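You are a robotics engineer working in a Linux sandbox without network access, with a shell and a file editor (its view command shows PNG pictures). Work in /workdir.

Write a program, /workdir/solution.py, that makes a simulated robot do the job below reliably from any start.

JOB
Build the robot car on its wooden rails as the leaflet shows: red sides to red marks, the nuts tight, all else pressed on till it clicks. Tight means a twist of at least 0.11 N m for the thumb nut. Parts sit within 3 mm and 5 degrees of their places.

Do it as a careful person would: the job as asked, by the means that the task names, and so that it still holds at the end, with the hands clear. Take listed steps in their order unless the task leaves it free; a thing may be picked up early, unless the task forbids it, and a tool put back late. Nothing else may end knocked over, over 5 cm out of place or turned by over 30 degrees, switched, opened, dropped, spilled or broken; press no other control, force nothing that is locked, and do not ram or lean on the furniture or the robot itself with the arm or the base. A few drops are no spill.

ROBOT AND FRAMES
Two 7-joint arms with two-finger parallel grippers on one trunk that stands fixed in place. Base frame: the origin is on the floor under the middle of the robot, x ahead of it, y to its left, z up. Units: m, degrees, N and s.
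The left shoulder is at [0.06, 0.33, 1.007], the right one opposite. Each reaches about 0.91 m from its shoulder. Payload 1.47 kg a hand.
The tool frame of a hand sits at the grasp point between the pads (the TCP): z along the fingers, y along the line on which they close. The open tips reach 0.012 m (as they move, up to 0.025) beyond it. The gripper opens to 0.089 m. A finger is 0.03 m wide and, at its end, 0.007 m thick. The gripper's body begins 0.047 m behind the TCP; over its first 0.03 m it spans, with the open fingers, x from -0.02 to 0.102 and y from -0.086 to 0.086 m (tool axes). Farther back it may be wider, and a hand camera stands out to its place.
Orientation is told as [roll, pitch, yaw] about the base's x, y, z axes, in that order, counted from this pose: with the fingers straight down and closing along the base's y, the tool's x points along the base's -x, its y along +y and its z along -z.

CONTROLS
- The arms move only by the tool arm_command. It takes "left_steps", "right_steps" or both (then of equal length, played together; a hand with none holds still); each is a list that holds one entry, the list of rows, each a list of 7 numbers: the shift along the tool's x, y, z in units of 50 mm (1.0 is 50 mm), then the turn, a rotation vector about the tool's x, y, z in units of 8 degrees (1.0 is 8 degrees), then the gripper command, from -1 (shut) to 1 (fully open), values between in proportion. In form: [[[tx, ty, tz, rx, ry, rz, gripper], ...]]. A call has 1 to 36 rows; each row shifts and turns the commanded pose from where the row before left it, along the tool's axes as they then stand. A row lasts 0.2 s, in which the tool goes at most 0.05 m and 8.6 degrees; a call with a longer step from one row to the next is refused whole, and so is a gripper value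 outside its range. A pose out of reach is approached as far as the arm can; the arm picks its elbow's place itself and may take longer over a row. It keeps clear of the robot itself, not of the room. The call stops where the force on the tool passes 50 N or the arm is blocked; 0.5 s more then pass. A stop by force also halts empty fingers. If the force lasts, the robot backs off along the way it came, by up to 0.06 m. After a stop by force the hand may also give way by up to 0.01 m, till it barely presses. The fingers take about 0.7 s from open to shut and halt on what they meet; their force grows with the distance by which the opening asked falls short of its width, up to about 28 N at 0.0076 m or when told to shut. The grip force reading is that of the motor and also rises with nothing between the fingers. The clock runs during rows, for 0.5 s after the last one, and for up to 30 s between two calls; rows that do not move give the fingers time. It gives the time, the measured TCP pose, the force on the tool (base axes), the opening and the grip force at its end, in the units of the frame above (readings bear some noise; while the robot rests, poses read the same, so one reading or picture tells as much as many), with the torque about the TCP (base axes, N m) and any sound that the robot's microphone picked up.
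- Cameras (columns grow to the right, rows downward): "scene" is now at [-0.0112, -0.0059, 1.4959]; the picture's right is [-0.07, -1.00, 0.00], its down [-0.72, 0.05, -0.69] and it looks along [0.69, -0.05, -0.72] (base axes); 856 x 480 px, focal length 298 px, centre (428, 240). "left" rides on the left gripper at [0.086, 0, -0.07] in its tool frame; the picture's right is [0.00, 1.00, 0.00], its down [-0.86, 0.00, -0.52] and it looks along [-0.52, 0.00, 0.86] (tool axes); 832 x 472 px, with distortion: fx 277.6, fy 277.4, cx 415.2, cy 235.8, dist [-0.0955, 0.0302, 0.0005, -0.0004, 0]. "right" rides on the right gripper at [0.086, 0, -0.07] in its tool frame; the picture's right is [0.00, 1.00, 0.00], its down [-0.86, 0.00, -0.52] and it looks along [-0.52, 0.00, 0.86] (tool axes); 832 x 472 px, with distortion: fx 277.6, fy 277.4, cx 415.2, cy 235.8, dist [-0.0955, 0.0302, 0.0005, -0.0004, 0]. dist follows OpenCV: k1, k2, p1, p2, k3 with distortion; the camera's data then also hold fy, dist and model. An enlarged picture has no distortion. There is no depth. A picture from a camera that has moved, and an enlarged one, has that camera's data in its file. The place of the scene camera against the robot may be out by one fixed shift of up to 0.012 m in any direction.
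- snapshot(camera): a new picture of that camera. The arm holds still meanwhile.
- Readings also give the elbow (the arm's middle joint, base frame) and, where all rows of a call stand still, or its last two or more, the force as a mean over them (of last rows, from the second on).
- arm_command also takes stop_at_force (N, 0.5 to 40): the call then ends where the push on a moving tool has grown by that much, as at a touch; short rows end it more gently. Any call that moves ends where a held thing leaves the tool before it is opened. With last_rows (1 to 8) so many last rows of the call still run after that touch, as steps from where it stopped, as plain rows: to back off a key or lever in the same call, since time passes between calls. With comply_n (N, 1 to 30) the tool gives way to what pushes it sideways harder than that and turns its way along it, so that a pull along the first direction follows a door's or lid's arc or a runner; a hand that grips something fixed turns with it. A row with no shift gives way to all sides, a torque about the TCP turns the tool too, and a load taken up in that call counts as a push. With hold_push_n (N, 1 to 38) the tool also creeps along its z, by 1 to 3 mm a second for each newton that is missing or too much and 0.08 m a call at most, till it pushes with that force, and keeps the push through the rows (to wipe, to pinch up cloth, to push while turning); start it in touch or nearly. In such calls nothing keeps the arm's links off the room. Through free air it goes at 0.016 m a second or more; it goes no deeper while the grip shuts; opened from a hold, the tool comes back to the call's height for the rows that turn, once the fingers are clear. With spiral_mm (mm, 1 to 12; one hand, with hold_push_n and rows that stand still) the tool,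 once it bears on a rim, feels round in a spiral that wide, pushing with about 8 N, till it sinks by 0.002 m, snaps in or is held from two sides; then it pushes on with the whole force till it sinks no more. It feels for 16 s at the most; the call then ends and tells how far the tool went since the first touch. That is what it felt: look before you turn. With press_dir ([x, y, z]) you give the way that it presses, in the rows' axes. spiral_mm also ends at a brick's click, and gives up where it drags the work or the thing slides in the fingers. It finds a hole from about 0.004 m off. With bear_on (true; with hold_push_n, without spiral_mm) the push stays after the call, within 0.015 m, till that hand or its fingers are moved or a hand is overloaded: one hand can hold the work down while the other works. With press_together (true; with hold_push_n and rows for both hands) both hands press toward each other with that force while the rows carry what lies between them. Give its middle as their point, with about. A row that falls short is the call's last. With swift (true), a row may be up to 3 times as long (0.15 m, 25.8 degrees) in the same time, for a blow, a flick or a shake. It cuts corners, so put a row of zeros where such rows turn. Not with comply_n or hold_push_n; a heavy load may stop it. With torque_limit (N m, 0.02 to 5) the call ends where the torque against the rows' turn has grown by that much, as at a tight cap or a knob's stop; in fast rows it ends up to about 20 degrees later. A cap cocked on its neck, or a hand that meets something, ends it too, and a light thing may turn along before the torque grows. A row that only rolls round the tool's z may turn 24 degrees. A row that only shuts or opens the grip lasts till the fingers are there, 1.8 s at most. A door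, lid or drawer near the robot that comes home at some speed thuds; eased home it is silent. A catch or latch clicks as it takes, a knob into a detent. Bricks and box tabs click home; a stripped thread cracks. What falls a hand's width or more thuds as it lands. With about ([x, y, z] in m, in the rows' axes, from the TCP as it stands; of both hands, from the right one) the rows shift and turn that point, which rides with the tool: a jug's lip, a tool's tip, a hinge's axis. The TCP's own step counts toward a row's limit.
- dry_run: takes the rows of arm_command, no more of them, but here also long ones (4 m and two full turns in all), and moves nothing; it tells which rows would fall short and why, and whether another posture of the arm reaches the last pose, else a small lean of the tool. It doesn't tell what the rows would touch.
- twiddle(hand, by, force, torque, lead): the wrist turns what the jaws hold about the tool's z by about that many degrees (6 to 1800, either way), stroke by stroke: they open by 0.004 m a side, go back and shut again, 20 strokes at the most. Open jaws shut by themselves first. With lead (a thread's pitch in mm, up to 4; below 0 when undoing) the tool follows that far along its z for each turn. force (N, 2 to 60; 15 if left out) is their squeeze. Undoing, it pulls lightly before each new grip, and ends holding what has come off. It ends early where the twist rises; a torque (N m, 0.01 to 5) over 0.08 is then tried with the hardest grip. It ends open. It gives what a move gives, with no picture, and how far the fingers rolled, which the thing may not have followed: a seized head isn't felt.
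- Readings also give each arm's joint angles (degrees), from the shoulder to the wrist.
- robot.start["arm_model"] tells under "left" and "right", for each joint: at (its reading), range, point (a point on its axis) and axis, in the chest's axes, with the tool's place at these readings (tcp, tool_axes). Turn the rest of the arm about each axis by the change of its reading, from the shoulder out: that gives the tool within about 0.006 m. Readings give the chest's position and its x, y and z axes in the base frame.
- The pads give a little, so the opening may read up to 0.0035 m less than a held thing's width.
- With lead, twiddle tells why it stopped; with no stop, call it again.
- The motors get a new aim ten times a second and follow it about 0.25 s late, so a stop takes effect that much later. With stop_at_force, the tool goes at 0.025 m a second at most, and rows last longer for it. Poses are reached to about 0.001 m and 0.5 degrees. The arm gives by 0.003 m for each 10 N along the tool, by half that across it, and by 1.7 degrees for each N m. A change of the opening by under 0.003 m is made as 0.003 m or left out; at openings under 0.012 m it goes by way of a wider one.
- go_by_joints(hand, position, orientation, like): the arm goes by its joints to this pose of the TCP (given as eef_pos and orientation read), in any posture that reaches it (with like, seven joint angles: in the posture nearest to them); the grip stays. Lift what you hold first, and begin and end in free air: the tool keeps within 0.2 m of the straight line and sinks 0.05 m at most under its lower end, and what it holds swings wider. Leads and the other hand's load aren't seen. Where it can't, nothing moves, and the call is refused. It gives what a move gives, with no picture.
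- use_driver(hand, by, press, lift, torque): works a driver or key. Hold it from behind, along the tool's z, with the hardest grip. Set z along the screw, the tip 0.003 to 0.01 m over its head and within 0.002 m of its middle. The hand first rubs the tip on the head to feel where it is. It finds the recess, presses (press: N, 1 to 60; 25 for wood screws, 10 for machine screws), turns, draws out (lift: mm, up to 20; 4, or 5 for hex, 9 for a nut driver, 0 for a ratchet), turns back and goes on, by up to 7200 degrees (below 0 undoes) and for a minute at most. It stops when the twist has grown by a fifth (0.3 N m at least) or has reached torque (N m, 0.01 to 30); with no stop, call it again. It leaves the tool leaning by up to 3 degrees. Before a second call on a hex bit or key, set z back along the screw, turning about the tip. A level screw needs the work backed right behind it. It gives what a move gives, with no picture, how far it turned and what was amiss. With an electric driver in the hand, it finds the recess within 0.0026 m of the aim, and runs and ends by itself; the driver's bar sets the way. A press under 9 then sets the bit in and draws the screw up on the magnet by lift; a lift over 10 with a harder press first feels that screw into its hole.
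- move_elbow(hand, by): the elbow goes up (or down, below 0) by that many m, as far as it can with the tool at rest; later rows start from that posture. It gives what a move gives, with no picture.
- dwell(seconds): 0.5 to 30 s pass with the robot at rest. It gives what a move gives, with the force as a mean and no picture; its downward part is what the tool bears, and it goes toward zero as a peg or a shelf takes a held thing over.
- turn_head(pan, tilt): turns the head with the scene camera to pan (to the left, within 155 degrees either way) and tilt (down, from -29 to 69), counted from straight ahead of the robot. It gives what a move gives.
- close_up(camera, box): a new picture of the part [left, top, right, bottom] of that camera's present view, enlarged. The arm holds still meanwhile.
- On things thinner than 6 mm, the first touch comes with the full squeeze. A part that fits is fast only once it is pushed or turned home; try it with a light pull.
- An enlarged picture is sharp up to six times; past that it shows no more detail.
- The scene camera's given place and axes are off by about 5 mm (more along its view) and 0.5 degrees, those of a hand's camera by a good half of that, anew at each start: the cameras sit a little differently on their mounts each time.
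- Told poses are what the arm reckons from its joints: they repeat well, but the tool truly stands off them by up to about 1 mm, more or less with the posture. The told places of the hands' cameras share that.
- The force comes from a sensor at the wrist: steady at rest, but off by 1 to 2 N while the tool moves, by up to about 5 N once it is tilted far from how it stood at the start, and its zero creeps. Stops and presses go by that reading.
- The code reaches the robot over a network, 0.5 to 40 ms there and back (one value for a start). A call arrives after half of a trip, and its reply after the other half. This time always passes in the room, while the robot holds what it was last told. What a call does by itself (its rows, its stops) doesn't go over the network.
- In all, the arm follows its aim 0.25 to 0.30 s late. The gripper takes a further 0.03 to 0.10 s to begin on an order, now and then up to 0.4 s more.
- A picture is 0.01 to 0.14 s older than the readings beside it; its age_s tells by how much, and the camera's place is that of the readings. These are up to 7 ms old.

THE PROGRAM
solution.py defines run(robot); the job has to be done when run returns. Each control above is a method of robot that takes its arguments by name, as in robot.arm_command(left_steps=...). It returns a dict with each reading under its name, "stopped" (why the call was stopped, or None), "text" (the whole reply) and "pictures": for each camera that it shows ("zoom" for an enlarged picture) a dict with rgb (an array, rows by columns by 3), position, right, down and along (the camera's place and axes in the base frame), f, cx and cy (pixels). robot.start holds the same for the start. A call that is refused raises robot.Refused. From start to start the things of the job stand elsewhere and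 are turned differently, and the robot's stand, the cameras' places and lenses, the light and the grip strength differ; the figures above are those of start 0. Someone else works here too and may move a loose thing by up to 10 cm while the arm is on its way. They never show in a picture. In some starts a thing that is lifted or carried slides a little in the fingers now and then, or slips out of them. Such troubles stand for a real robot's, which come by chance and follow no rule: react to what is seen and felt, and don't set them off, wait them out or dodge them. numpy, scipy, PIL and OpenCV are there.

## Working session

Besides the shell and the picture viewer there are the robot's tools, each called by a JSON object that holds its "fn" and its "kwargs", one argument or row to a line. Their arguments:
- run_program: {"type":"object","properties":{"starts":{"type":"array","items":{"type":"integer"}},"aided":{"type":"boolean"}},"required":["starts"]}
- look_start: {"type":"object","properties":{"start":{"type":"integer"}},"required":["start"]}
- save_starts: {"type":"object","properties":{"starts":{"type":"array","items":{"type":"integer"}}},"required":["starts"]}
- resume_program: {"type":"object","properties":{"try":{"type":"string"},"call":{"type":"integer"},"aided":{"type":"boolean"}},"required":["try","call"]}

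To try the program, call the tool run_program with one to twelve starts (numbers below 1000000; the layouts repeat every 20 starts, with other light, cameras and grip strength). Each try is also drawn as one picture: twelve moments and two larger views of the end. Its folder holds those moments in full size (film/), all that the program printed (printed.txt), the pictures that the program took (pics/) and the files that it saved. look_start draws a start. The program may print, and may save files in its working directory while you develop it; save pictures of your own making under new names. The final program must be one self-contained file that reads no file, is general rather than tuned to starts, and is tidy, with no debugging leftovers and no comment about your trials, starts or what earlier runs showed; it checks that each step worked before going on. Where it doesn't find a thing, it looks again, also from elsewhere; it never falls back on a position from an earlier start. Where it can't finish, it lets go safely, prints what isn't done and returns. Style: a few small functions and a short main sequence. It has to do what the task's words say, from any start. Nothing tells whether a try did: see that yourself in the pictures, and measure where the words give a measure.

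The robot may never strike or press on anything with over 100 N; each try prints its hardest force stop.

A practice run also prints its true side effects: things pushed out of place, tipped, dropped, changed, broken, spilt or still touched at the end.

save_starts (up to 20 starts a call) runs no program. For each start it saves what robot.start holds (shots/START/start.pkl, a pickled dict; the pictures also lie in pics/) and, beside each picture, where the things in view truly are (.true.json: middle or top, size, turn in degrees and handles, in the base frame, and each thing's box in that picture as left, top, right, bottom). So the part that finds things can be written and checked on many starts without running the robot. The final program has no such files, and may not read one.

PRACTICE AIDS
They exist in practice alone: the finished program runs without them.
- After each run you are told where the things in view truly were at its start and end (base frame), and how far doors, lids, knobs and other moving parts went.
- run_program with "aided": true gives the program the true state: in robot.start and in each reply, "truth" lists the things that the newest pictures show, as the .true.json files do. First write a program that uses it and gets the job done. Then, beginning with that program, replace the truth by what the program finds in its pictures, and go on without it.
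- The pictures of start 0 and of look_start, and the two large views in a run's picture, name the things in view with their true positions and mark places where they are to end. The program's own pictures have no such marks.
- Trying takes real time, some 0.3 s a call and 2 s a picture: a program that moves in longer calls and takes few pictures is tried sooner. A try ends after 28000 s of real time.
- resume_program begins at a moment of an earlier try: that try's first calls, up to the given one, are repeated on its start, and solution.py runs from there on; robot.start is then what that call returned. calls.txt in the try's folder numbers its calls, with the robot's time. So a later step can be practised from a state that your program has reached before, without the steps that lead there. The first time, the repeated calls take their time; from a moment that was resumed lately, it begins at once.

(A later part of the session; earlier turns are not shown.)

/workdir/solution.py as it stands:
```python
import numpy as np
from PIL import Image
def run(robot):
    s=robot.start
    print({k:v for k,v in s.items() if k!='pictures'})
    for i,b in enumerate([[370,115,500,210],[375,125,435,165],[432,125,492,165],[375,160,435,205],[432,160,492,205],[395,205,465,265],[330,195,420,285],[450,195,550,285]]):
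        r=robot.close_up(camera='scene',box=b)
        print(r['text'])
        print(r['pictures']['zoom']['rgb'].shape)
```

View /workdir/runs/002_start0/pics/001_zoom.png

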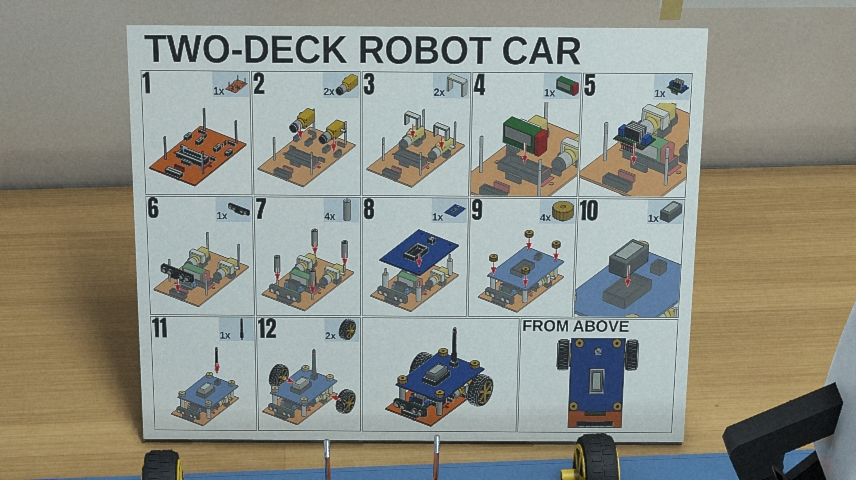

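View /workdir/runs/002_start0/pics/006_zoom.png

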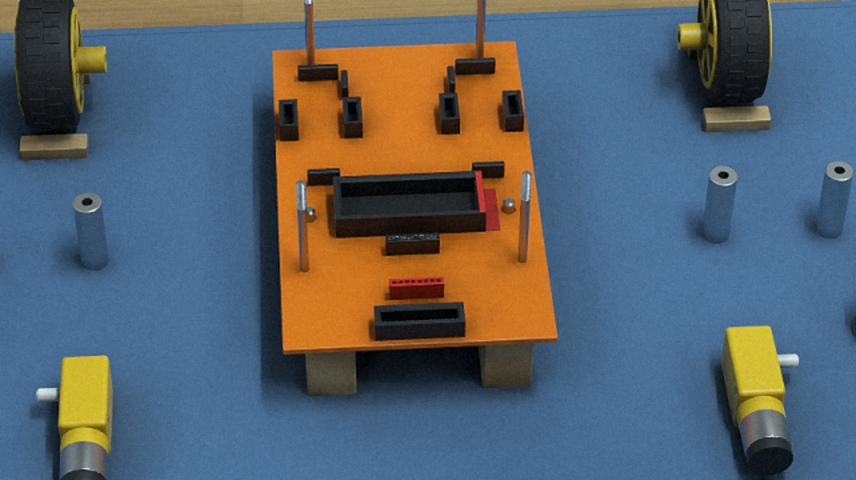

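View /workdir/runs/002_start0/film.png

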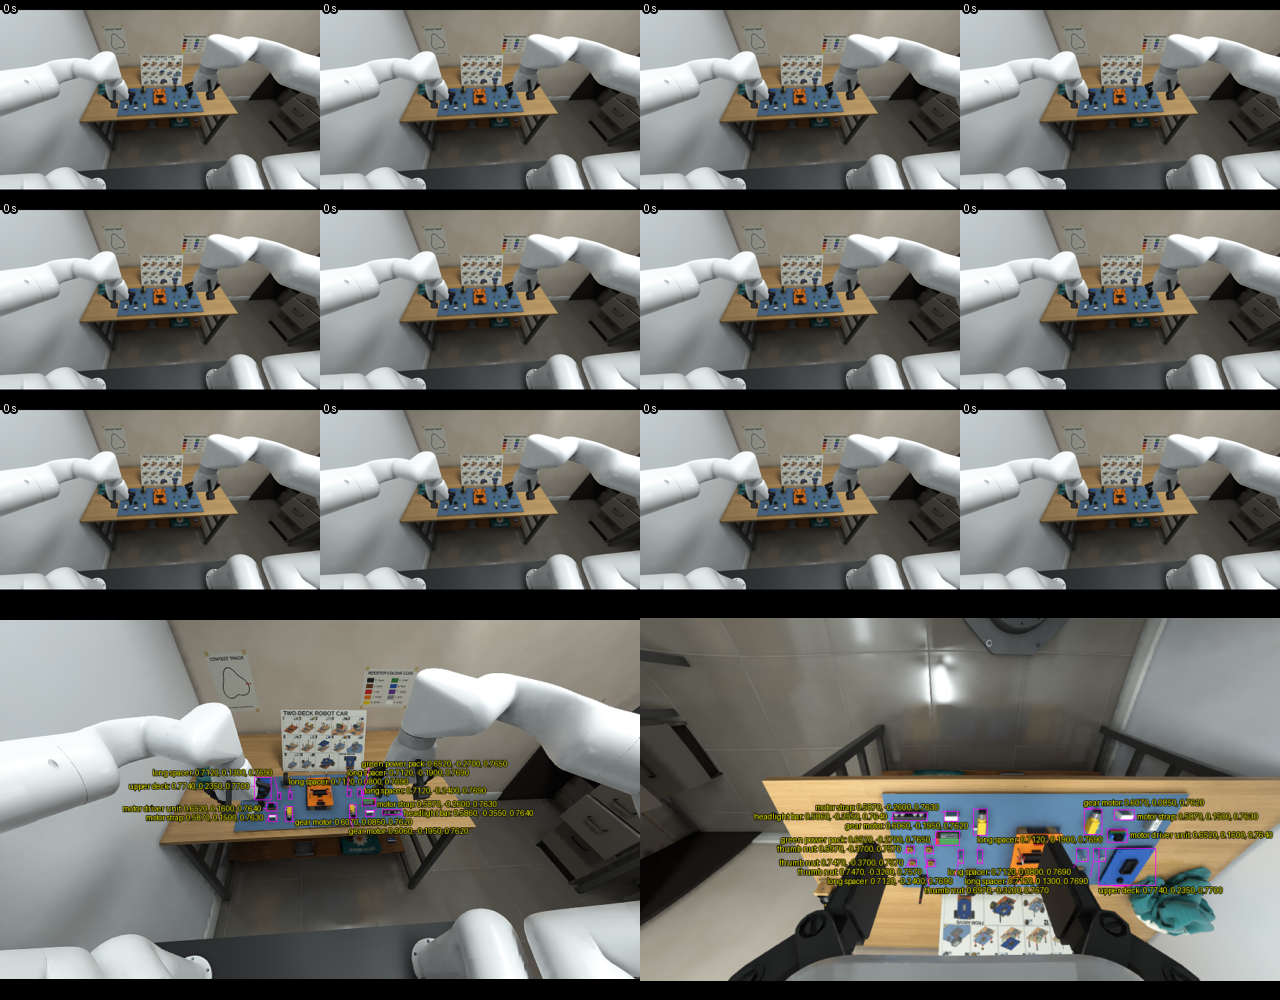

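```bash
cd /workdir; cat > /tmp/a.py <<'EOF'
import pickle, json, numpy as np
from PIL import Image
for s in range(20):
    d=pickle.load(open(f'shots/{s}/start.pkl','rb'))
    T={}
    for c in ['scene','left','right']:
        for t in json.load(open(f'shots/{s}/pics/000_{c}.true.json'))['things']:
            T[(t['name'],tuple(t['centre']))]=t
    print('==',s,d['left_eef_pos'],d['right_eef_pos'],d['head pan, tilt'],d['chest position'],d['chest axes'][0], d['pictures']['scene']['position'],d['pictures']['scene']['f'])
    print('; '.join(f"{k[0]} {k[1]} {t['yaw']}" for k,t in sorted(T.items())))
ims=[]
for s in range(20):
    d=pickle.load(open(f'shots/{s}/start.pkl','rb'))
    ims.append(Image.fromarray(d['pictures']['scene']['rgb']).crop((228,90,628,330)))
W=Image.new('RGB',(1600,1200))
for i,im in enumerate(ims): W.paste(im,((i%4)*400,(i//4)*240))
W.save('/tmp/all.png')
EOF
python3 /tmp/a.py
```

```text
== 0 [0.427, 0.1783, 1.0196] [0.3953, -0.2403, 1.0844] [-3.8, 46.3] [-0.0, 0.0002, 1.007] [1.0, -0.0004, 0.0] [-0.0112 -0.0059  1.4959] 298.4
gear motor (0.606, -0.195, 0.762) 3.0; gear motor (0.607, 0.085, 0.762) 177.0; green power pack (0.652, -0.27, 0.765) -90.0; headlight bar (0.586, -0.355, 0.764) -90.0; long spacer (0.712, -0.24, 0.769) -90.0; long spacer (0.712, -0.19, 0.769) -90.0; long spacer (0.712, 0.08, 0.769) -90.0; long spacer (0.712, 0.13, 0.769) -90.0; motor driver unit (0.652, 0.16, 0.764) -90.0; motor strap (0.587, -0.26, 0.763) -90.0; motor strap (0.587, 0.15, 0.763) -90.0; thumb nut (0.697, -0.37, 0.757) -90.0; thumb nut (0.697, -0.32, 0.757) -90.0; thumb nut (0.747, -0.37, 0.757) -90.0; thumb nut (0.747, -0.32, 0.757) -90.0; upper deck (0.774, 0.235, 0.77) -90.0
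== 1 [0.3729, 0.1196, 1.0782] [0.4015, -0.2304, 1.0622] [-8.2, 47.9] [0.0, 0.0, 1.0069] [1.0, -0.0004, 0.0] [-0.0136 -0.0128  1.4935] 348.3
gear motor (0.606, -0.195, 0.762) 3.0; gear motor (0.607, 0.085, 0.762) 177.0; green power pack (0.652, -0.27, 0.765) -90.0; headlight bar (0.586, -0.355, 0.764) -90.0; long spacer (0.712, -0.24, 0.769) -90.0; long spacer (0.712, -0.19, 0.769) -90.0; long spacer (0.712, 0.08, 0.769) -90.0; long spacer (0.712, 0.13, 0.769) -90.0; motor driver unit (0.652, 0.16, 0.764) -90.0; motor strap (0.587, -0.26, 0.763) -90.0; motor strap (0.587, 0.15, 0.763) -90.0; thumb nut (0.697, -0.37, 0.757) -90.0; thumb nut (0.697, -0.32, 0.757) -90.0; thumb nut (0.747, -0.37, 0.757) -90.0; thumb nut (0.747, -0.32, 0.757) -90.0; upper deck (0.774, 0.235, 0.77) -90.0
== 2 [0.4215, 0.1928, 1.0409] [0.3391, -0.6166, 1.0331] [-8.6, 47.7] [-0.0001, -0.0001, 1.0069] [1.0, -0.0004, 0.0] [-0.0135 -0.0134  1.4937] 295.5
gear motor (0.606, -0.195, 0.762) 3.0; gear motor (0.607, 0.085, 0.762) 177.0; green power pack (0.652, -0.27, 0.765) -90.0; headlight bar (0.586, -0.355, 0.764) -90.0; long spacer (0.712, -0.24, 0.769) -90.0; long spacer (0.712, -0.19, 0.769) -90.0; long spacer (0.712, 0.08, 0.769) -90.0; long spacer (0.712, 0.13, 0.769) -90.0; motor driver unit (0.652, 0.16, 0.764) -90.0; motor strap (0.587, -0.26, 0.763) -90.0; motor strap (0.587, 0.15, 0.763) -90.0; thumb nut (0.697, -0.37, 0.757) -90.0; thumb nut (0.697, -0.32, 0.757) -90.0; thumb nut (0.747, -0.37, 0.757) -90.0; thumb nut (0.747, -0.32, 0.757) -90.0; upper deck (0.774, 0.235, 0.77) -90.0
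== 3 [0.4476, 0.118, 1.0217] [0.3404, -0.6159, 1.0987] [2.2, 40.0] [0.0002, -0.0, 1.007] [1.0, 0.0, 0.0] [-0.0052  0.0038  1.5063] 395.3
gear motor (0.606, -0.195, 0.762) 3.0; gear motor (0.606, 0.085, 0.762) 177.0; green power pack (0.652, -0.27, 0.765) -90.0; headlight bar (0.586, -0.355, 0.764) -90.0; long spacer (0.712, -0.24, 0.769) -90.0; long spacer (0.712, -0.19, 0.769) -90.0; long spacer (0.712, 0.08, 0.769) -90.0; long spacer (0.712, 0.13, 0.769) -90.0; motor driver unit (0.652, 0.16, 0.764) -90.0; motor strap (0.587, -0.26, 0.763) -90.0; motor strap (0.587, 0.15, 0.763) -90.0; thumb nut (0.697, -0.37, 0.757) -90.0; thumb nut (0.697, -0.32, 0.757) -90.0; thumb nut (0.747, -0.37, 0.757) -90.0; thumb nut (0.747, -0.32, 0.757) -90.0; upper deck (0.774, 0.235, 0.77) -90.0
== 4 [0.4364, 0.1539, 1.0433] [0.3396, -0.6166, 1.0495] [-9.9, 47.4] [-0.0, -0.0, 1.007] [1.0, -0.0004, 0.0] [-0.0135 -0.0155  1.4942] 317.2
gear motor (0.606, -0.195, 0.762) 3.0; gear motor (0.607, 0.085, 0.762) 177.0; green power pack (0.652, -0.27, 0.765) -90.0; headlight bar (0.586, -0.355, 0.764) -90.0; long spacer (0.712, -0.24, 0.769) -90.0; long spacer (0.712, -0.19, 0.769) -90.0; long spacer (0.712, 0.08, 0.769) -90.0; long spacer (0.712, 0.13, 0.769) -90.0; motor driver unit (0.652, 0.16, 0.764) -90.0; motor strap (0.587, -0.26, 0.763) -90.0; motor strap (0.587, 0.15, 0.763) -90.0; thumb nut (0.697, -0.37, 0.757) -90.0; thumb nut (0.697, -0.32, 0.757) -90.0; thumb nut (0.747, -0.37, 0.757) -90.0; thumb nut (0.747, -0.32, 0.757) -90.0; upper deck (0.774, 0.235, 0.77) -90.0
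== 5 [0.3611, 0.1515, 1.1112] [0.4041, -0.2256, 1.1007] [-9.8, 47.2] [-0.0, -0.0001, 1.0069] [1.0, -0.0004, 0.0] [-0.0133 -0.0154  1.4945] 320.2
gear motor (0.606, -0.195, 0.762) 3.0; gear motor (0.607, 0.085, 0.762) 177.0; green power pack (0.652, -0.27, 0.765) -90.0; headlight bar (0.586, -0.355, 0.764) -90.0; long spacer (0.712, -0.24, 0.769) -90.0; long spacer (0.712, -0.19, 0.769) -90.0; long spacer (0.712, 0.08, 0.769) -90.0; long spacer (0.712, 0.13, 0.769) -90.0; motor driver unit (0.652, 0.16, 0.764) -90.0; motor strap (0.587, -0.26, 0.763) -90.0; motor strap (0.587, 0.15, 0.763) -90.0; thumb nut (0.697, -0.37, 0.757) -90.0; thumb nut (0.697, -0.32, 0.757) -90.0; thumb nut (0.747, -0.37, 0.757) -90.0; thumb nut (0.747, -0.32, 0.757) -90.0; upper deck (0.774, 0.235, 0.77) -90.0
== 6 [0.4224, 0.1893, 1.0532] [0.3399, -0.6162, 1.1041] [-3.6, 46.0] [-0.0, 0.0002, 1.007] [1.0, -0.0004, 0.0] [-0.0108 -0.0058  1.4965] 288.3
gear motor (0.606, -0.195, 0.762) 3.0; gear motor (0.607, 0.085, 0.762) 177.0; green power pack (0.652, -0.27, 0.765) -90.0; headlight bar (0.586, -0.355, 0.764) -90.0; long spacer (0.712, -0.24, 0.769) -90.0; long spacer (0.712, -0.19, 0.769) -90.0; long spacer (0.712, 0.08, 0.769) -90.0; long spacer (0.712, 0.13, 0.769) -90.0; motor driver unit (0.652, 0.16, 0.764) -90.0; motor strap (0.587, -0.26, 0.763) -90.0; motor strap (0.587, 0.15, 0.763) -90.0; thumb nut (0.697, -0.37, 0.757) -90.0; thumb nut (0.697, -0.32, 0.757) -90.0; thumb nut (0.747, -0.37, 0.757) -90.0; thumb nut (0.747, -0.32, 0.757) -90.0; upper deck (0.774, 0.235, 0.77) -90.0
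== 7 [0.3541, 0.1668, 1.0981] [0.3399, -0.617, 1.089] [-0.4, 47.1] [0.0001, -0.0, 1.007] [1.0, -0.0004, 0.0] [-1.1900e-02 -6.0000e-04  1.4947e+00] 327.4
gear motor (0.606, -0.195, 0.762) 3.0; gear motor (0.607, 0.085, 0.762) 177.0; green power pack (0.652, -0.27, 0.765) -90.0; headlight bar (0.586, -0.355, 0.764) -90.0; long spacer (0.712, -0.24, 0.769) -90.0; long spacer (0.712, -0.19, 0.769) -90.0; long spacer (0.712, 0.08, 0.769) -90.0; long spacer (0.712, 0.13, 0.769) -90.0; motor driver unit (0.652, 0.16, 0.764) -90.0; motor strap (0.587, -0.26, 0.763) -90.0; motor strap (0.587, 0.15, 0.763) -90.0; thumb nut (0.697, -0.37, 0.757) -90.0; thumb nut (0.697, -0.32, 0.757) -90.0; thumb nut (0.747, -0.37, 0.757) -90.0; thumb nut (0.747, -0.32, 0.757) -90.0; upper deck (0.774, 0.235, 0.77) -90.0
== 8 [0.3747, 0.1145, 1.1217] [0.4242, -0.185, 1.075] [-1.9, 46.0] [-0.0001, 0.0, 1.0072] [1.0, -0.0004, 0.0] [-0.0108 -0.003   1.4964] 380.7
gear motor (0.606, -0.195, 0.762) 3.0; gear motor (0.607, 0.085, 0.762) 177.0; green power pack (0.652, -0.27, 0.765) -90.0; headlight bar (0.586, -0.355, 0.764) -90.0; long spacer (0.712, -0.24, 0.769) -90.0; long spacer (0.712, -0.19, 0.769) -90.0; long spacer (0.712, 0.08, 0.769) -90.0; long spacer (0.712, 0.13, 0.769) -90.0; motor driver unit (0.652, 0.16, 0.764) -90.0; motor strap (0.587, -0.26, 0.763) -90.0; motor strap (0.587, 0.15, 0.763) -90.0; thumb nut (0.697, -0.37, 0.757) -90.0; thumb nut (0.697, -0.32, 0.757) -90.0; thumb nut (0.747, -0.37, 0.757) -90.0; thumb nut (0.747, -0.32, 0.757) -90.0; upper deck (0.774, 0.235, 0.77) -90.0
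== 9 [0.3705, 0.1275, 1.0926] [0.402, -0.2304, 1.0549] [-0.8, 46.8] [0.0, -0.0001, 1.0068] [1.0, -0.0004, 0.0] [-1.1500e-02 -1.4000e-03  1.4951e+00] 382.4
gear motor (0.606, -0.195, 0.762) 3.0; gear motor (0.607, 0.085, 0.762) 177.0; green power pack (0.652, -0.27, 0.765) -90.0; headlight bar (0.586, -0.355, 0.764) -90.0; long spacer (0.712, -0.24, 0.769) -90.0; long spacer (0.712, -0.19, 0.769) -90.0; long spacer (0.712, 0.08, 0.769) -90.0; long spacer (0.712, 0.13, 0.769) -90.0; motor driver unit (0.652, 0.16, 0.764) -90.0; motor strap (0.587, -0.26, 0.763) -90.0; motor strap (0.587, 0.15, 0.763) -90.0; thumb nut (0.697, -0.37, 0.757) -90.0; thumb nut (0.697, -0.32, 0.757) -90.0; thumb nut (0.747, -0.37, 0.757) -90.0; thumb nut (0.747, -0.32, 0.757) -90.0; upper deck (0.774, 0.235, 0.77) -90.0
== 10 [0.4586, 0.193, 1.0571] [0.3395, -0.6161, 1.0849] [-0.5, 47.1] [0.0, -0.0, 1.007] [1.0, -0.0004, 0.0] [-1.1800e-02 -9.0000e-04  1.4946e+00] 377.0
gear motor (0.606, -0.195, 0.762) 3.0; gear motor (0.607, 0.085, 0.762) 177.0; green power pack (0.652, -0.27, 0.765) -90.0; headlight bar (0.586, -0.355, 0.764) -90.0; long spacer (0.712, -0.24, 0.769) -90.0; long spacer (0.712, -0.19, 0.769) -90.0; long spacer (0.712, 0.08, 0.769) -90.0; long spacer (0.712, 0.13, 0.769) -90.0; motor driver unit (0.652, 0.16, 0.764) -90.0; motor strap (0.587, -0.26, 0.763) -90.0; motor strap (0.587, 0.15, 0.763) -90.0; thumb nut (0.697, -0.37, 0.757) -90.0; thumb nut (0.697, -0.32, 0.757) -90.0; thumb nut (0.747, -0.37, 0.757) -90.0; thumb nut (0.747, -0.32, 0.757) -90.0; upper deck (0.774, 0.235, 0.77) -90.0
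== 11 [0.371, 0.1256, 1.097] [0.3395, -0.6161, 1.0465] [-9.7, 47.6] [-0.0001, 0.0, 1.007] [1.0, -0.0004, 0.0] [-0.0136 -0.0151  1.4939] 309.6
gear motor (0.606, -0.195, 0.762) 3.0; gear motor (0.607, 0.085, 0.762) 177.0; green power pack (0.652, -0.27, 0.765) -90.0; headlight bar (0.586, -0.355, 0.764) -90.0; long spacer (0.712, -0.24, 0.769) -90.0; long spacer (0.712, -0.19, 0.769) -90.0; long spacer (0.712, 0.08, 0.769) -90.0; long spacer (0.712, 0.13, 0.769) -90.0; motor driver unit (0.652, 0.16, 0.764) -90.0; motor strap (0.587, -0.26, 0.763) -90.0; motor strap (0.587, 0.15, 0.763) -90.0; thumb nut (0.697, -0.37, 0.757) -90.0; thumb nut (0.697, -0.32, 0.757) -90.0; thumb nut (0.747, -0.37, 0.757) -90.0; thumb nut (0.747, -0.32, 0.757) -90.0; upper deck (0.774, 0.235, 0.77) -90.0
== 12 [0.4409, 0.1416, 1.0396] [0.3398, -0.6159, 1.0947] [-5.6, 46.6] [-0.0, 0.0001, 1.0069] [1.0, -0.0004, 0.0] [-0.0118 -0.0088  1.4955] 347.7
gear motor (0.606, -0.195, 0.762) 3.0; gear motor (0.607, 0.085, 0.762) 177.0; green power pack (0.652, -0.27, 0.765) -90.0; headlight bar (0.586, -0.355, 0.764) -90.0; long spacer (0.712, -0.24, 0.769) -90.0; long spacer (0.712, -0.19, 0.769) -90.0; long spacer (0.712, 0.08, 0.769) -90.0; long spacer (0.712, 0.13, 0.769) -90.0; motor driver unit (0.652, 0.16, 0.764) -90.0; motor strap (0.587, -0.26, 0.763) -90.0; motor strap (0.587, 0.15, 0.763) -90.0; thumb nut (0.697, -0.37, 0.757) -90.0; thumb nut (0.697, -0.32, 0.757) -90.0; thumb nut (0.747, -0.37, 0.757) -90.0; thumb nut (0.747, -0.32, 0.757) -90.0; upper deck (0.774, 0.235, 0.77) -90.0
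== 13 [0.4321, 0.1667, 1.0311] [0.3403, -0.6164, 1.1178] [-6.1, 46.6] [0.0, 0.0, 1.0071] [1.0, 0.0, 0.0] [-0.0119 -0.0096  1.4954] 291.2
gear motor (0.606, -0.195, 0.762) 3.0; gear motor (0.606, 0.085, 0.762) 177.0; green power pack (0.652, -0.27, 0.765) -90.0; headlight bar (0.586, -0.355, 0.764) -90.0; long spacer (0.712, -0.24, 0.769) -90.0; long spacer (0.712, -0.19, 0.769) -90.0; long spacer (0.712, 0.08, 0.769) -90.0; long spacer (0.712, 0.13, 0.769) -90.0; motor driver unit (0.652, 0.16, 0.764) -90.0; motor strap (0.587, -0.26, 0.763) -90.0; motor strap (0.587, 0.15, 0.763) -90.0; thumb nut (0.697, -0.37, 0.757) -90.0; thumb nut (0.697, -0.32, 0.757) -90.0; thumb nut (0.747, -0.37, 0.757) -90.0; thumb nut (0.747, -0.32, 0.757) -90.0; upper deck (0.774, 0.235, 0.77) -90.0
== 14 [0.4316, 0.1672, 1.0467] [0.34, -0.6161, 1.0838] [-7.7, 47.1] [-0.0, -0.0001, 1.0069] [1.0, -0.0004, 0.0] [-0.0127 -0.012   1.4946] 366.3
gear motor (0.606, -0.195, 0.762) 3.0; gear motor (0.607, 0.085, 0.762) 177.0; green power pack (0.652, -0.27, 0.765) -90.0; headlight bar (0.586, -0.355, 0.764) -90.0; long spacer (0.712, -0.24, 0.769) -90.0; long spacer (0.712, -0.19, 0.769) -90.0; long spacer (0.712, 0.08, 0.769) -90.0; long spacer (0.712, 0.13, 0.769) -90.0; motor driver unit (0.652, 0.16, 0.764) -90.0; motor strap (0.587, -0.26, 0.763) -90.0; motor strap (0.587, 0.15, 0.763) -90.0; thumb nut (0.697, -0.37, 0.757) -90.0; thumb nut (0.697, -0.32, 0.757) -90.0; thumb nut (0.747, -0.37, 0.757) -90.0; thumb nut (0.747, -0.32, 0.757) -90.0; upper deck (0.774, 0.235, 0.77) -90.0
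== 15 [0.4204, 0.1934, 1.0482] [0.3397, -0.6165, 1.115] [-8.2, 47.3] [0.0, -0.0, 1.0069] [1.0, 0.0, 0.0] [-0.0129 -0.0127  1.4944] 287.6
gear motor (0.606, -0.195, 0.762) 3.0; gear motor (0.606, 0.085, 0.762) 177.0; green power pack (0.652, -0.27, 0.765) -90.0; headlight bar (0.586, -0.355, 0.764) -90.0; long spacer (0.712, -0.24, 0.769) -90.0; long spacer (0.712, -0.19, 0.769) -90.0; long spacer (0.712, 0.08, 0.769) -90.0; long spacer (0.712, 0.13, 0.769) -90.0; motor driver unit (0.652, 0.16, 0.764) -90.0; motor strap (0.587, -0.26, 0.763) -90.0; motor strap (0.587, 0.15, 0.763) -90.0; thumb nut (0.697, -0.37, 0.757) -90.0; thumb nut (0.697, -0.32, 0.757) -90.0; thumb nut (0.747, -0.37, 0.757) -90.0; thumb nut (0.747, -0.32, 0.757) -90.0; upper deck (0.774, 0.235, 0.77) -90.0
== 16 [0.3634, 0.1464, 1.1201] [0.3399, -0.6162, 1.0178] [-9.3, 47.8] [-0.0001, 0.0001, 1.0071] [1.0, -0.0004, 0.0] [-0.0138 -0.0145  1.4936] 302.9
gear motor (0.606, -0.195, 0.762) 3.0; gear motor (0.607, 0.085, 0.762) 177.0; green power pack (0.652, -0.27, 0.765) -90.0; headlight bar (0.586, -0.355, 0.764) -90.0; long spacer (0.712, -0.24, 0.769) -90.0; long spacer (0.712, -0.19, 0.769) -90.0; long spacer (0.712, 0.08, 0.769) -90.0; long spacer (0.712, 0.13, 0.769) -90.0; motor driver unit (0.652, 0.16, 0.764) -90.0; motor strap (0.587, -0.26, 0.763) -90.0; motor strap (0.587, 0.15, 0.763) -90.0; thumb nut (0.697, -0.37, 0.757) -90.0; thumb nut (0.697, -0.32, 0.757) -90.0; thumb nut (0.747, -0.37, 0.757) -90.0; thumb nut (0.747, -0.32, 0.757) -90.0; upper deck (0.774, 0.235, 0.77) -90.0
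== 17 [0.4367, 0.1526, 1.0679] [0.3401, -0.6163, 1.1053] [-8.8, 47.3] [0.0001, 0.0001, 1.007] [1.0, 0.0, 0.0] [-0.0131 -0.0137  1.4944] 392.4
gear motor (0.606, -0.195, 0.762) 3.0; gear motor (0.606, 0.085, 0.762) 177.0; green power pack (0.652, -0.27, 0.765) -90.0; headlight bar (0.586, -0.355, 0.764) -90.0; long spacer (0.712, -0.24, 0.769) -90.0; long spacer (0.712, -0.19, 0.769) -90.0; long spacer (0.712, 0.08, 0.769) -90.0; long spacer (0.712, 0.13, 0.769) -90.0; motor driver unit (0.652, 0.16, 0.764) -90.0; motor strap (0.587, -0.26, 0.763) -90.0; motor strap (0.587, 0.15, 0.763) -90.0; thumb nut (0.697, -0.37, 0.757) -90.0; thumb nut (0.697, -0.32, 0.757) -90.0; thumb nut (0.747, -0.37, 0.757) -90.0; thumb nut (0.747, -0.32, 0.757) -90.0; upper deck (0.774, 0.235, 0.77) -90.0
== 18 [0.4535, 0.2099, 1.0296] [0.3981, -0.2356, 1.0979] [0.7, 38.1] [0.0, -0.0001, 1.0071] [1.0, -0.0004, 0.0] [-3.6000e-03  1.3000e-03  1.5096e+00] 329.6
gear motor (0.606, -0.195, 0.762) 3.0; gear motor (0.607, 0.085, 0.762) 177.0; green power pack (0.652, -0.27, 0.765) -90.0; headlight bar (0.586, -0.355, 0.764) -90.0; long spacer (0.712, -0.24, 0.769) -90.0; long spacer (0.712, -0.19, 0.769) -90.0; long spacer (0.712, 0.08, 0.769) -90.0; long spacer (0.712, 0.13, 0.769) -90.0; motor driver unit (0.652, 0.16, 0.764) -90.0; motor strap (0.587, -0.26, 0.763) -90.0; motor strap (0.587, 0.15, 0.763) -90.0; thumb nut (0.697, -0.37, 0.757) -90.0; thumb nut (0.697, -0.32, 0.757) -90.0; thumb nut (0.747, -0.37, 0.757) -90.0; thumb nut (0.747, -0.32, 0.757) -90.0; upper deck (0.774, 0.235, 0.77) -90.0
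== 19 [0.3765, 0.1069, 1.0732] [0.3402, -0.6167, 1.114] [-9.3, 47.0] [0.0001, -0.0, 1.0072] [1.0, 0.0, 0.0] [-0.013  -0.0146  1.4949] 345.7
gear motor (0.606, -0.195, 0.762) 3.0; gear motor (0.606, 0.085, 0.762) 177.0; green power pack (0.652, -0.27, 0.765) -90.0; headlight bar (0.586, -0.355, 0.764) -90.0; long spacer (0.712, -0.24, 0.769) -90.0; long spacer (0.712, -0.19, 0.769) -90.0; long spacer (0.712, 0.08, 0.769) -90.0; long spacer (0.712, 0.13, 0.769) -90.0; motor driver unit (0.652, 0.16, 0.764) -90.0; motor strap (0.587, -0.26, 0.763) -90.0; motor strap (0.587, 0.15, 0.763) -90.0; thumb nut (0.697, -0.37, 0.757) -90.0; thumb nut (0.697, -0.32, 0.757) -90.0; thumb nut (0.747, -0.37, 0.757) -90.0; thumb nut (0.747, -0.32, 0.757) -90.0; upper deck (0.774, 0.235, 0.77) -90.0
```

View /tmp/all.png

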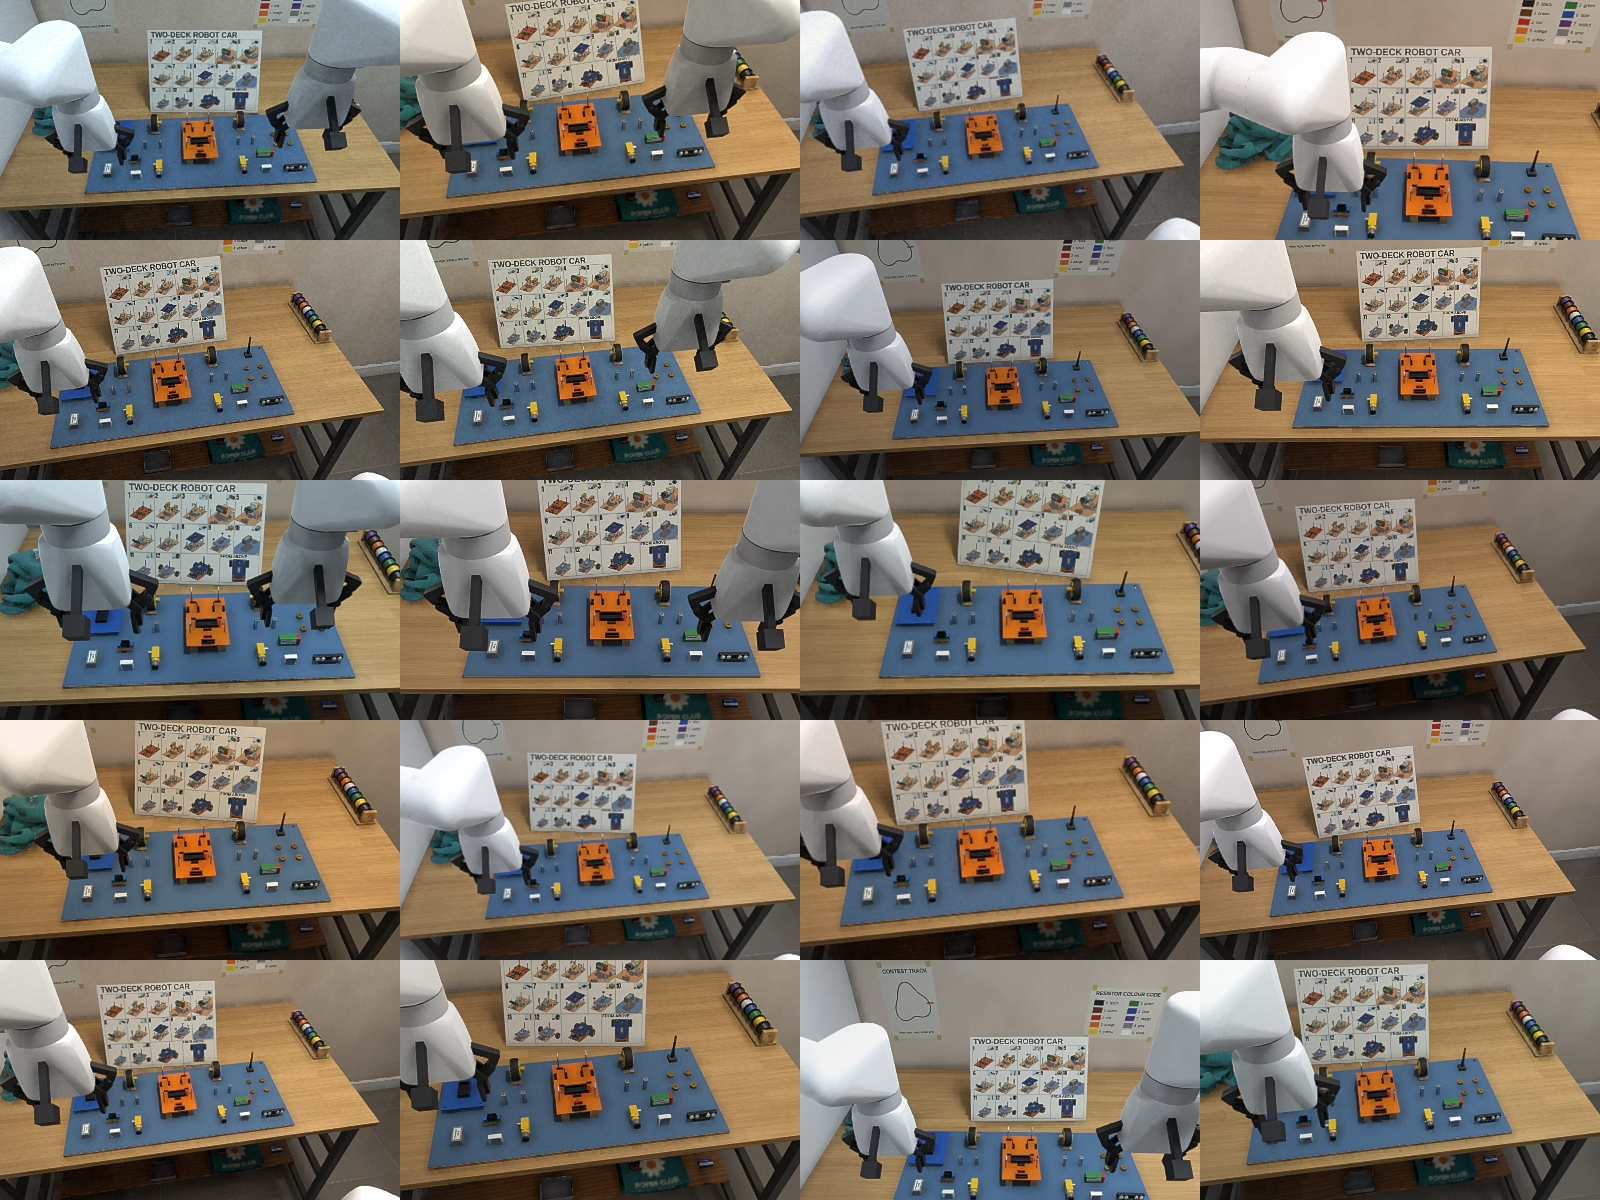

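```bash
mkdir -p /workdir/dev; cd /workdir; cat > dev/cam.py <<'EOF'
import json, numpy as np, cv2
from PIL import Image
def load(p):
    p=p.replace('.png','').replace('.json','')
    c=json.load(open(p+'.json'))
    c['rgb']=np.array(Image.open(p+'.png').convert('RGB'))
    return c
def ray(c,u,v):
    x=(u-c['cx'])/c['f']; y=(v-c['cy'])/c.get('fy',c['f'])
    if 'dist' in c:
        K=np.array([[c['f'],0,c['cx']],[0,c['fy'],c['cy']],[0,0,1]])
        x,y=cv2.undistortPoints(np.array([[[u,v]]],float),K,np.array(c['dist'],float))[0,0]
    d=np.array(c['right'])*x+np.array(c['down'])*y+np.array(c['along'])
    return d/np.linalg.norm(d)
def onz(c,u,v,z):
    d=ray(c,u,v); p=np.array(c['position']); return p+d*(z-p[2])/d[2]
def tri(obs):
    A=np.zeros((3,3));b=np.zeros(3)
    for c,u,v in obs:
        d=ray(c,u,v);M=np.eye(3)-np.outer(d,d);A+=M;b+=M@np.array(c['position'])
    return np.linalg.solve(A,b)
EOF
cat > /tmp/a.py <<'EOF'
import sys; sys.path.insert(0,'dev')
from cam import *
np.set_printoptions(precision=4,suppress=True)
c=load('runs/002_start0/pics/006_zoom')
for n,(u,v,z) in dict(sp=(88,202,.787),sp2=(722,175,.787),rail=(332,393,.751),rail2=(507,386,.751),c1=(283,350,.78),c2=(557,339,.78),c3=(273,51,.78),c4=(516,42,.78),s1=(304,270,.78),s2=(523,260,.78),s3=(310,64,.78),s4=(480,57,.78),w=(50,60,.79)).items():
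    print(n,onz(c,u,v,z))
EOF
python3 /tmp/a.py; python3 -c "import cv2,scipy,numpy;print(cv2.__version__,scipy.__version__,numpy.__version__)"; python3 --version; pip list 2>/dev/null | head -40
```

```text
sp [0.7187 0.0838 0.787 ]
sp2 [ 0.7175 -0.1868  0.787 ]
rail [ 0.6362 -0.0153  0.751 ]
rail2 [ 0.6353 -0.0877  0.751 ]
c1 [0.6352 0.0038 0.78  ]
c2 [ 0.6339 -0.1071  0.78  ]
c3 [0.8191 0.0032 0.78  ]
c4 [ 0.8181 -0.1081  0.78  ]
s1 [ 0.6794 -0.0062  0.78  ]
s2 [ 0.6792 -0.0977  0.78  ]
s3 [ 0.809  -0.0133  0.78  ]
s4 [ 0.8088 -0.0907  0.78  ]
w [0.8079 0.103  0.79  ]
4.12.0 1.16.1 2.3.5
Python 3.13.15
```

View /workdir/runs/002_start0/pics/008_zoom.png

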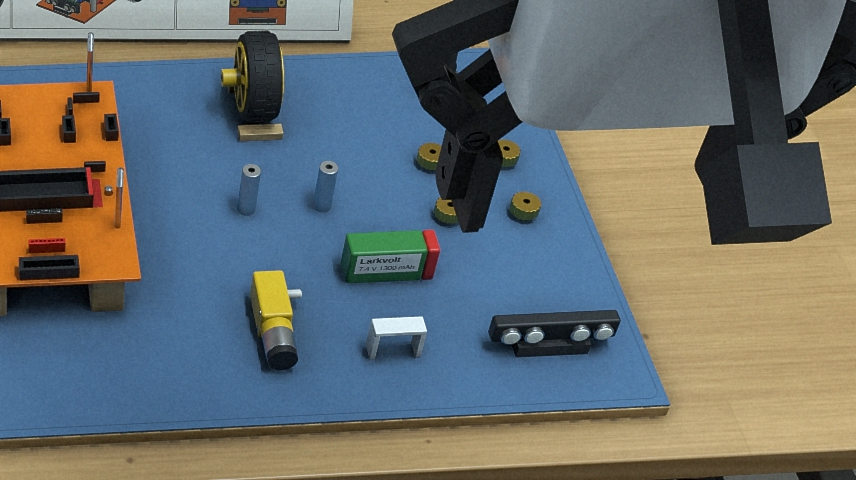

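```bash
cd /workdir; cat > dev/base.py <<'EOF'
import numpy as np, time
from scipy.spatial.transform import Rotation as Rot
np.set_printoptions(precision=4,suppress=True,linewidth=200)
R0=np.diag([-1.,1.,-1.])
def ori(r=0,p=0,y=0): return Rot.from_euler('xyz',[r,p,y],degrees=True).as_matrix()@R0
def lean(yaw,tilt):
    return Rot.from_euler('z',yaw,degrees=True).as_matrix()@Rot.from_euler('y',-tilt,degrees=True).as_matrix()@R0
class B:
    def __init__(s,robot):
        s.r=robot; s.last=dict(robot.start); s.g={'left':1,'right':1}
    def call(s,name,**k):
        r=getattr(s.r,name)(**k)
        if 'left_eef_pos' in r: s.last=r
        return r
    def pose(s,h): return np.array(s.last[h+'_eef_pos']),ori(*s.last[h+'_orientation'])
    def rows(s,h,p,R,step=0.045,astep=7.5,g=None,start=None,n=None):
        p0,Ra=start or s.pose(h)
        if R is None: R=Ra
        rv=Rot.from_matrix(Ra.T@R).as_rotvec(); d=np.array(p)-p0
        n=n or max(1,int(np.ceil(max(np.linalg.norm(d)/step,np.degrees(np.linalg.norm(rv))/astep))))
        g=s.g[h] if g is None else g
        out=[]
        for i in range(n):
            Ri=Ra@Rot.from_rotvec(rv*i/n).as_matrix()
            out.append([*(Ri.T@d/n/0.05),*(np.degrees(rv)/n/8),g])
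        return [[float(x) for x in r] for r in out]
    def go(s,h,p,R=None,step=0.045,g=None,**k):
        if g is not None: s.g[h]=g
        rows=s.rows(h,p,R,step)
        for i in range(0,len(rows),36):
            r=s.call('arm_command',**{h+'_steps':[rows[i:i+36]]},**k)
            if r['stopped']: break
        return r
    def dry(s,h,p,R):
        return s.r.dry_run(**{h+'_steps':[s.rows(h,p,R,n=1)]})
EOF
cat dev/base.py > solution.py; cat >> solution.py <<'EOF'
def run(robot):
    b=B(robot)
    t=time.time()
    for h,p in [('right',(0.80,-0.094,0.83)),('right',(0.80,-0.016,0.83)),('left',(0.80,-0.016,0.83)),('right',(0.675,-0.01,0.83)),('right',(0.74,-0.09,0.79))]:
        for tilt in (0,10,20,30):
            r=b.dry(h,p,lean(20 if h=='right' else -20,tilt))
            print(h,p,tilt,r['text'])
    print(r.keys())
    r=b.go('right',(0.66,-0.055,0.93),lean(0,0))
    print(r['text'],r['pictures'].keys(),time.time()-t)
    r=b.call('snapshot',camera='right')
    print(r['text'],r.keys(),time.time()-t)
    r=b.call('close_up',camera='right',box=[316,150,516,350])
    print(r['text'],time.time()-t)
    r=b.go('right',(0.72,-0.055,0.98),lean(0,45))
    print(r['text'],r['pictures'].keys(),time.time()-t)
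    r=b.call('snapshot',camera='right')
EOF
```

```text
(no output)
```

{"fn": "run_program", "kwargs": {
  "starts": [0]
}}

```text
start 0: the program ran to its end; ended at 7 s after 25 calls; force stops 0; side effects: none; picture: runs/003_start0/film.png
truly, at the start (base frame, m): gear motor middle [0.607, 0.085, 0.762], turned 177.0 degrees; gear motor middle [0.606, -0.195, 0.762], turned 3.0 degrees; long spacer middle [0.712, 0.08, 0.769], turned -90.0 degrees; long spacer middle [0.712, -0.19, 0.769], turned -90.0 degrees; long spacer middle [0.712, 0.13, 0.769], turned -90.0 degrees; long spacer middle [0.712, -0.24, 0.769], turned -90.0 degrees; upper deck middle [0.774, 0.235, 0.77], turned -90.0 degrees; motor strap middle [0.587, 0.15, 0.763], turned -90.0 degrees; motor strap middle [0.587, -0.26, 0.763], turned -90.0 degrees; green power pack middle [0.652, -0.27, 0.765], turned -90.0 degrees; motor driver unit middle [0.652, 0.16, 0.764], turned -90.0 degrees; headlight bar middle [0.586, -0.355, 0.764], turned -90.0 degrees; thumb nut middle [0.747, -0.32, 0.757], turned -90.0 degrees; thumb nut middle [0.747, -0.37, 0.757], turned -90.0 degrees; thumb nut middle [0.697, -0.32, 0.757], turned -90.0 degrees; thumb nut middle [0.697, -0.37, 0.757], turned -90.0 degrees
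truly, at the end (base frame, m): gear motor middle [0.607, 0.085, 0.762], turned 177.0 degrees; gear motor middle [0.606, -0.195, 0.762], turned 3.0 degrees; long spacer middle [0.712, 0.08, 0.769], turned -90.0 degrees; long spacer middle [0.712, -0.19, 0.769], turned -90.0 degrees; long spacer middle [0.712, 0.13, 0.769], turned -90.0 degrees; long spacer middle [0.712, -0.24, 0.769], turned -90.0 degrees; upper deck middle [0.774, 0.235, 0.77], turned -90.0 degrees; motor strap middle [0.587, 0.15, 0.763], turned -90.0 degrees; motor strap middle [0.587, -0.26, 0.763], turned -90.0 degrees; green power pack middle [0.652, -0.27, 0.765], turned -90.0 degrees; motor driver unit middle [0.652, 0.16, 0.764], turned -90.0 degrees; headlight bar middle [0.586, -0.355, 0.764], turned -90.0 degrees; thumb nut middle [0.747, -0.32, 0.757], turned -90.0 degrees; thumb nut middle [0.747, -0.37, 0.757], turned -90.0 degrees; thumb nut middle [0.697, -0.32, 0.757], turned -90.0 degrees; thumb nut middle [0.697, -0.37, 0.757], turned -90.0 degrees
y 0.017 m and 1.0 degrees; no clear posture reaches the last pose from here; it does with the tool turned by [-10.0, -28.0, 0.0] degrees about the base axes)
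left (0.8, -0.016, 0.83) 30 every row is in reach
right (0.675, -0.01, 0.83) 0 every row is in reach
right (0.675, -0.01, 0.83) 10 every row is in reach
right (0.675, -0.01, 0.83) 20 every row is in reach
right (0.675, -0.01, 0.83) 30 every row is in reach
right (0.74, -0.09, 0.79) 0 every row is in reach
right (0.74, -0.09, 0.79) 10 every row is in reach
right (0.74, -0.09, 0.79) 20 every row is in reach
right (0.74, -0.09, 0.79) 30 every row is in reach
dict_keys(['stopped', 'text', 'every row is in reach', 'pictures'])
clock: 3.7
left_eef_pos: [0.427, 0.1782, 1.0196]
left_orientation: [0.1, 0.1, 0.0]
left_wrist_force: [-0.3, -0.4, -0.1]
left_wrist_torque: [0.07, -0.05, 0.0]
left_finger_gap: 0.0887
left_grip_force: 0.0
left_joint angles: [39.0, -16.1, -14.7, 124.3, -4.3, 71.4, -153.8]
left_elbow: [0.0429, 0.3608, 1.3029]
right_eef_pos: [0.6604, -0.0547, 0.9307]
right_orientation: [0.1, 0.0, -0.1]
right_wrist_force: [0.1, -0.3, 0.6]
right_wrist_torque: [0.04, 0.02, 0.0]
right_finger_gap: 0.0887
right_grip_force: 0.1
right_joint angles: [49.9, 49.6, -46.5, 62.3, 34.2, 80.6, -170.7]
right_elbow: [0.2479, -0.1659, 1.17]
right joints allow a turn about the tool's z of: [350.0, -10.0]
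chest position: [-0.0, 0.0002, 1.007]
chest axes: [[1.0, 0.0, 0.0], [0.0, 1.0, 0.0], [0.0, 0.0, 1.0]]
head pan, tilt: [-3.8, 46.3] dict_keys([]) 4.398468732833862
taken dict_keys(['stopped', 'text', 'taken', 'pictures']) 5.103659629821777
2.31 times; it has an f, cx and cy of its own 5.634018182754517
clock: 6.6
left_eef_pos: [0.427, 0.1783, 1.0196]
left_orientation: [0.1, 0.0, 0.0]
left_wrist_force: [-0.3, -0.1, 0.2]
left_wrist_torque: [0.02, -0.05, 0.0]
left_finger_gap: 0.0887
left_grip_force: 0.0
left_joint angles: [39.0, -16.1, -14.7, 124.3, -4.3, 71.4, -153.8]
left_elbow: [0.0429, 0.3608, 1.3029]
right_eef_pos: [0.7195, -0.0552, 0.9779]
right_orientation: [-0.3, -44.8, 0.2]
right_wrist_force: [0.1, -0.2, 1.3]
right_wrist_torque: [0.04, 0.15, 0.03]
right_finger_gap: 0.0887
right_grip_force: 0.0
right_joint angles: [66.7, 35.9, -48.8, 99.7, 12.1, 15.0, -157.1]
right_elbow: [0.175, -0.1618, 1.2239]
right joints allow a turn about the tool's z of: [360.0, -60.0]
chest position: [-0.0, 0.0002, 1.007]
chest axes: [[1.0, 0.0, 0.0], [0.0, 1.0, 0.0], [0.0, 0.0, 1.0]]
head pan, tilt: [-3.8, 46.3] dict_keys([]) 6.3849546909332275
```

```bash
cd /workdir; head -22 runs/003_start0/printed.txt; ls runs/003_start0/pics; cat runs/003_start0/calls.txt | tail -8; cat runs/003_start0/pics/*23_zoom.json
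```

```text
right (0.8, -0.094, 0.83) 0 right hand would fall short: row 1 (row 1: joint 1 at its end (1 is at the shoulder); short by 0.084 m and 3.0 degrees; no clear posture reaches the last pose from here; it does with the tool turned by [10.0, -28.0, 0.0] degrees about the base axes)
right (0.8, -0.094, 0.83) 10 right hand would fall short: row 1 (row 1: joint 1 at its end (1 is at the shoulder); short by 0.034 m and 2.0 degrees; no clear posture reaches the last pose from here; it does with the tool turned by [27.0, -13.0, 4.0] degrees about the base axes)
right (0.8, -0.094, 0.83) 20 every row is in reach
right (0.8, -0.094, 0.83) 30 every row is in reach
right (0.8, -0.016, 0.83) 0 right hand would fall short: row 1 (row 1: the arm is stretched; short by 0.104 m and 4.0 degrees; no clear posture reaches the last pose from here)
right (0.8, -0.016, 0.83) 10 right hand would fall short: row 1 (row 1: the arm is stretched; short by 0.053 m and 2.0 degrees; no clear posture reaches the last pose from here; it does with the tool turned by [10.0, -28.0, 0.0] degrees about the base axes)
right (0.8, -0.016, 0.83) 20 every row is in reach
right (0.8, -0.016, 0.83) 30 every row is in reach
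left (0.8, -0.016, 0.83) 0 left hand would fall short: row 1 (row 1: the arm is stretched; short by 0.113 m and 5.0 degrees; no clear posture reaches the last pose from here)
left (0.8, -0.016, 0.83) 10 left hand would fall short: row 1 (row 1: the arm is stretched; short by 0.067 m and 3.0 degrees; no clear posture reaches the last pose from here; it does with the tool turned by [-10.0, -28.0, 0.0] degrees about the base axes)
left (0.8, -0.016, 0.83) 20 left hand would fall short: row 1 (row 1: joint 7 at its end (1 is at the shoulder); short by 0.017 m and 1.0 degrees; no clear posture reaches the last pose from here; it does with the tool turned by [-10.0, -28.0, 0.0] degrees about the base axes)
left (0.8, -0.016, 0.83) 30 every row is in reach
right (0.675, -0.01, 0.83) 0 every row is in reach
right (0.675, -0.01, 0.83) 10 every row is in reach
right (0.675, -0.01, 0.83) 20 every row is in reach
right (0.675, -0.01, 0.83) 30 every row is in reach
right (0.74, -0.09, 0.79) 0 every row is in reach
right (0.74, -0.09, 0.79) 10 every row is in reach
right (0.74, -0.09, 0.79) 20 every row is in reach
right (0.74, -0.09, 0.79) 30 every row is in reach
dict_keys(['stopped', 'text', 'every row is in reach', 'pictures'])
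clock: 3.7
000_left.json
000_left.png
000_right.json
000_right.png
000_scene.json
000_scene.png
022_right.json
022_right.png
023_zoom.json
023_zoom.png
026_right.json
026_right.png
18 0.6 s dry_run
19 0.6 s dry_run
20 0.6 s dry_run
21 3.7 s arm_command
22 3.7 s snapshot
23 3.8 s close_up
24 6.6 s arm_command
25 6.6 s snapshot
{"position": [0.5734, -0.0553, 1.0001], "right": [0.0003, 1.0, 0.0025], "down": [0.8556, -0.0016, 0.5177], "along": [0.5177, 0.002, -0.8556], "f": 640.6, "cx": 413.8, "cy": 202.5, "age_s": 0.043}
```

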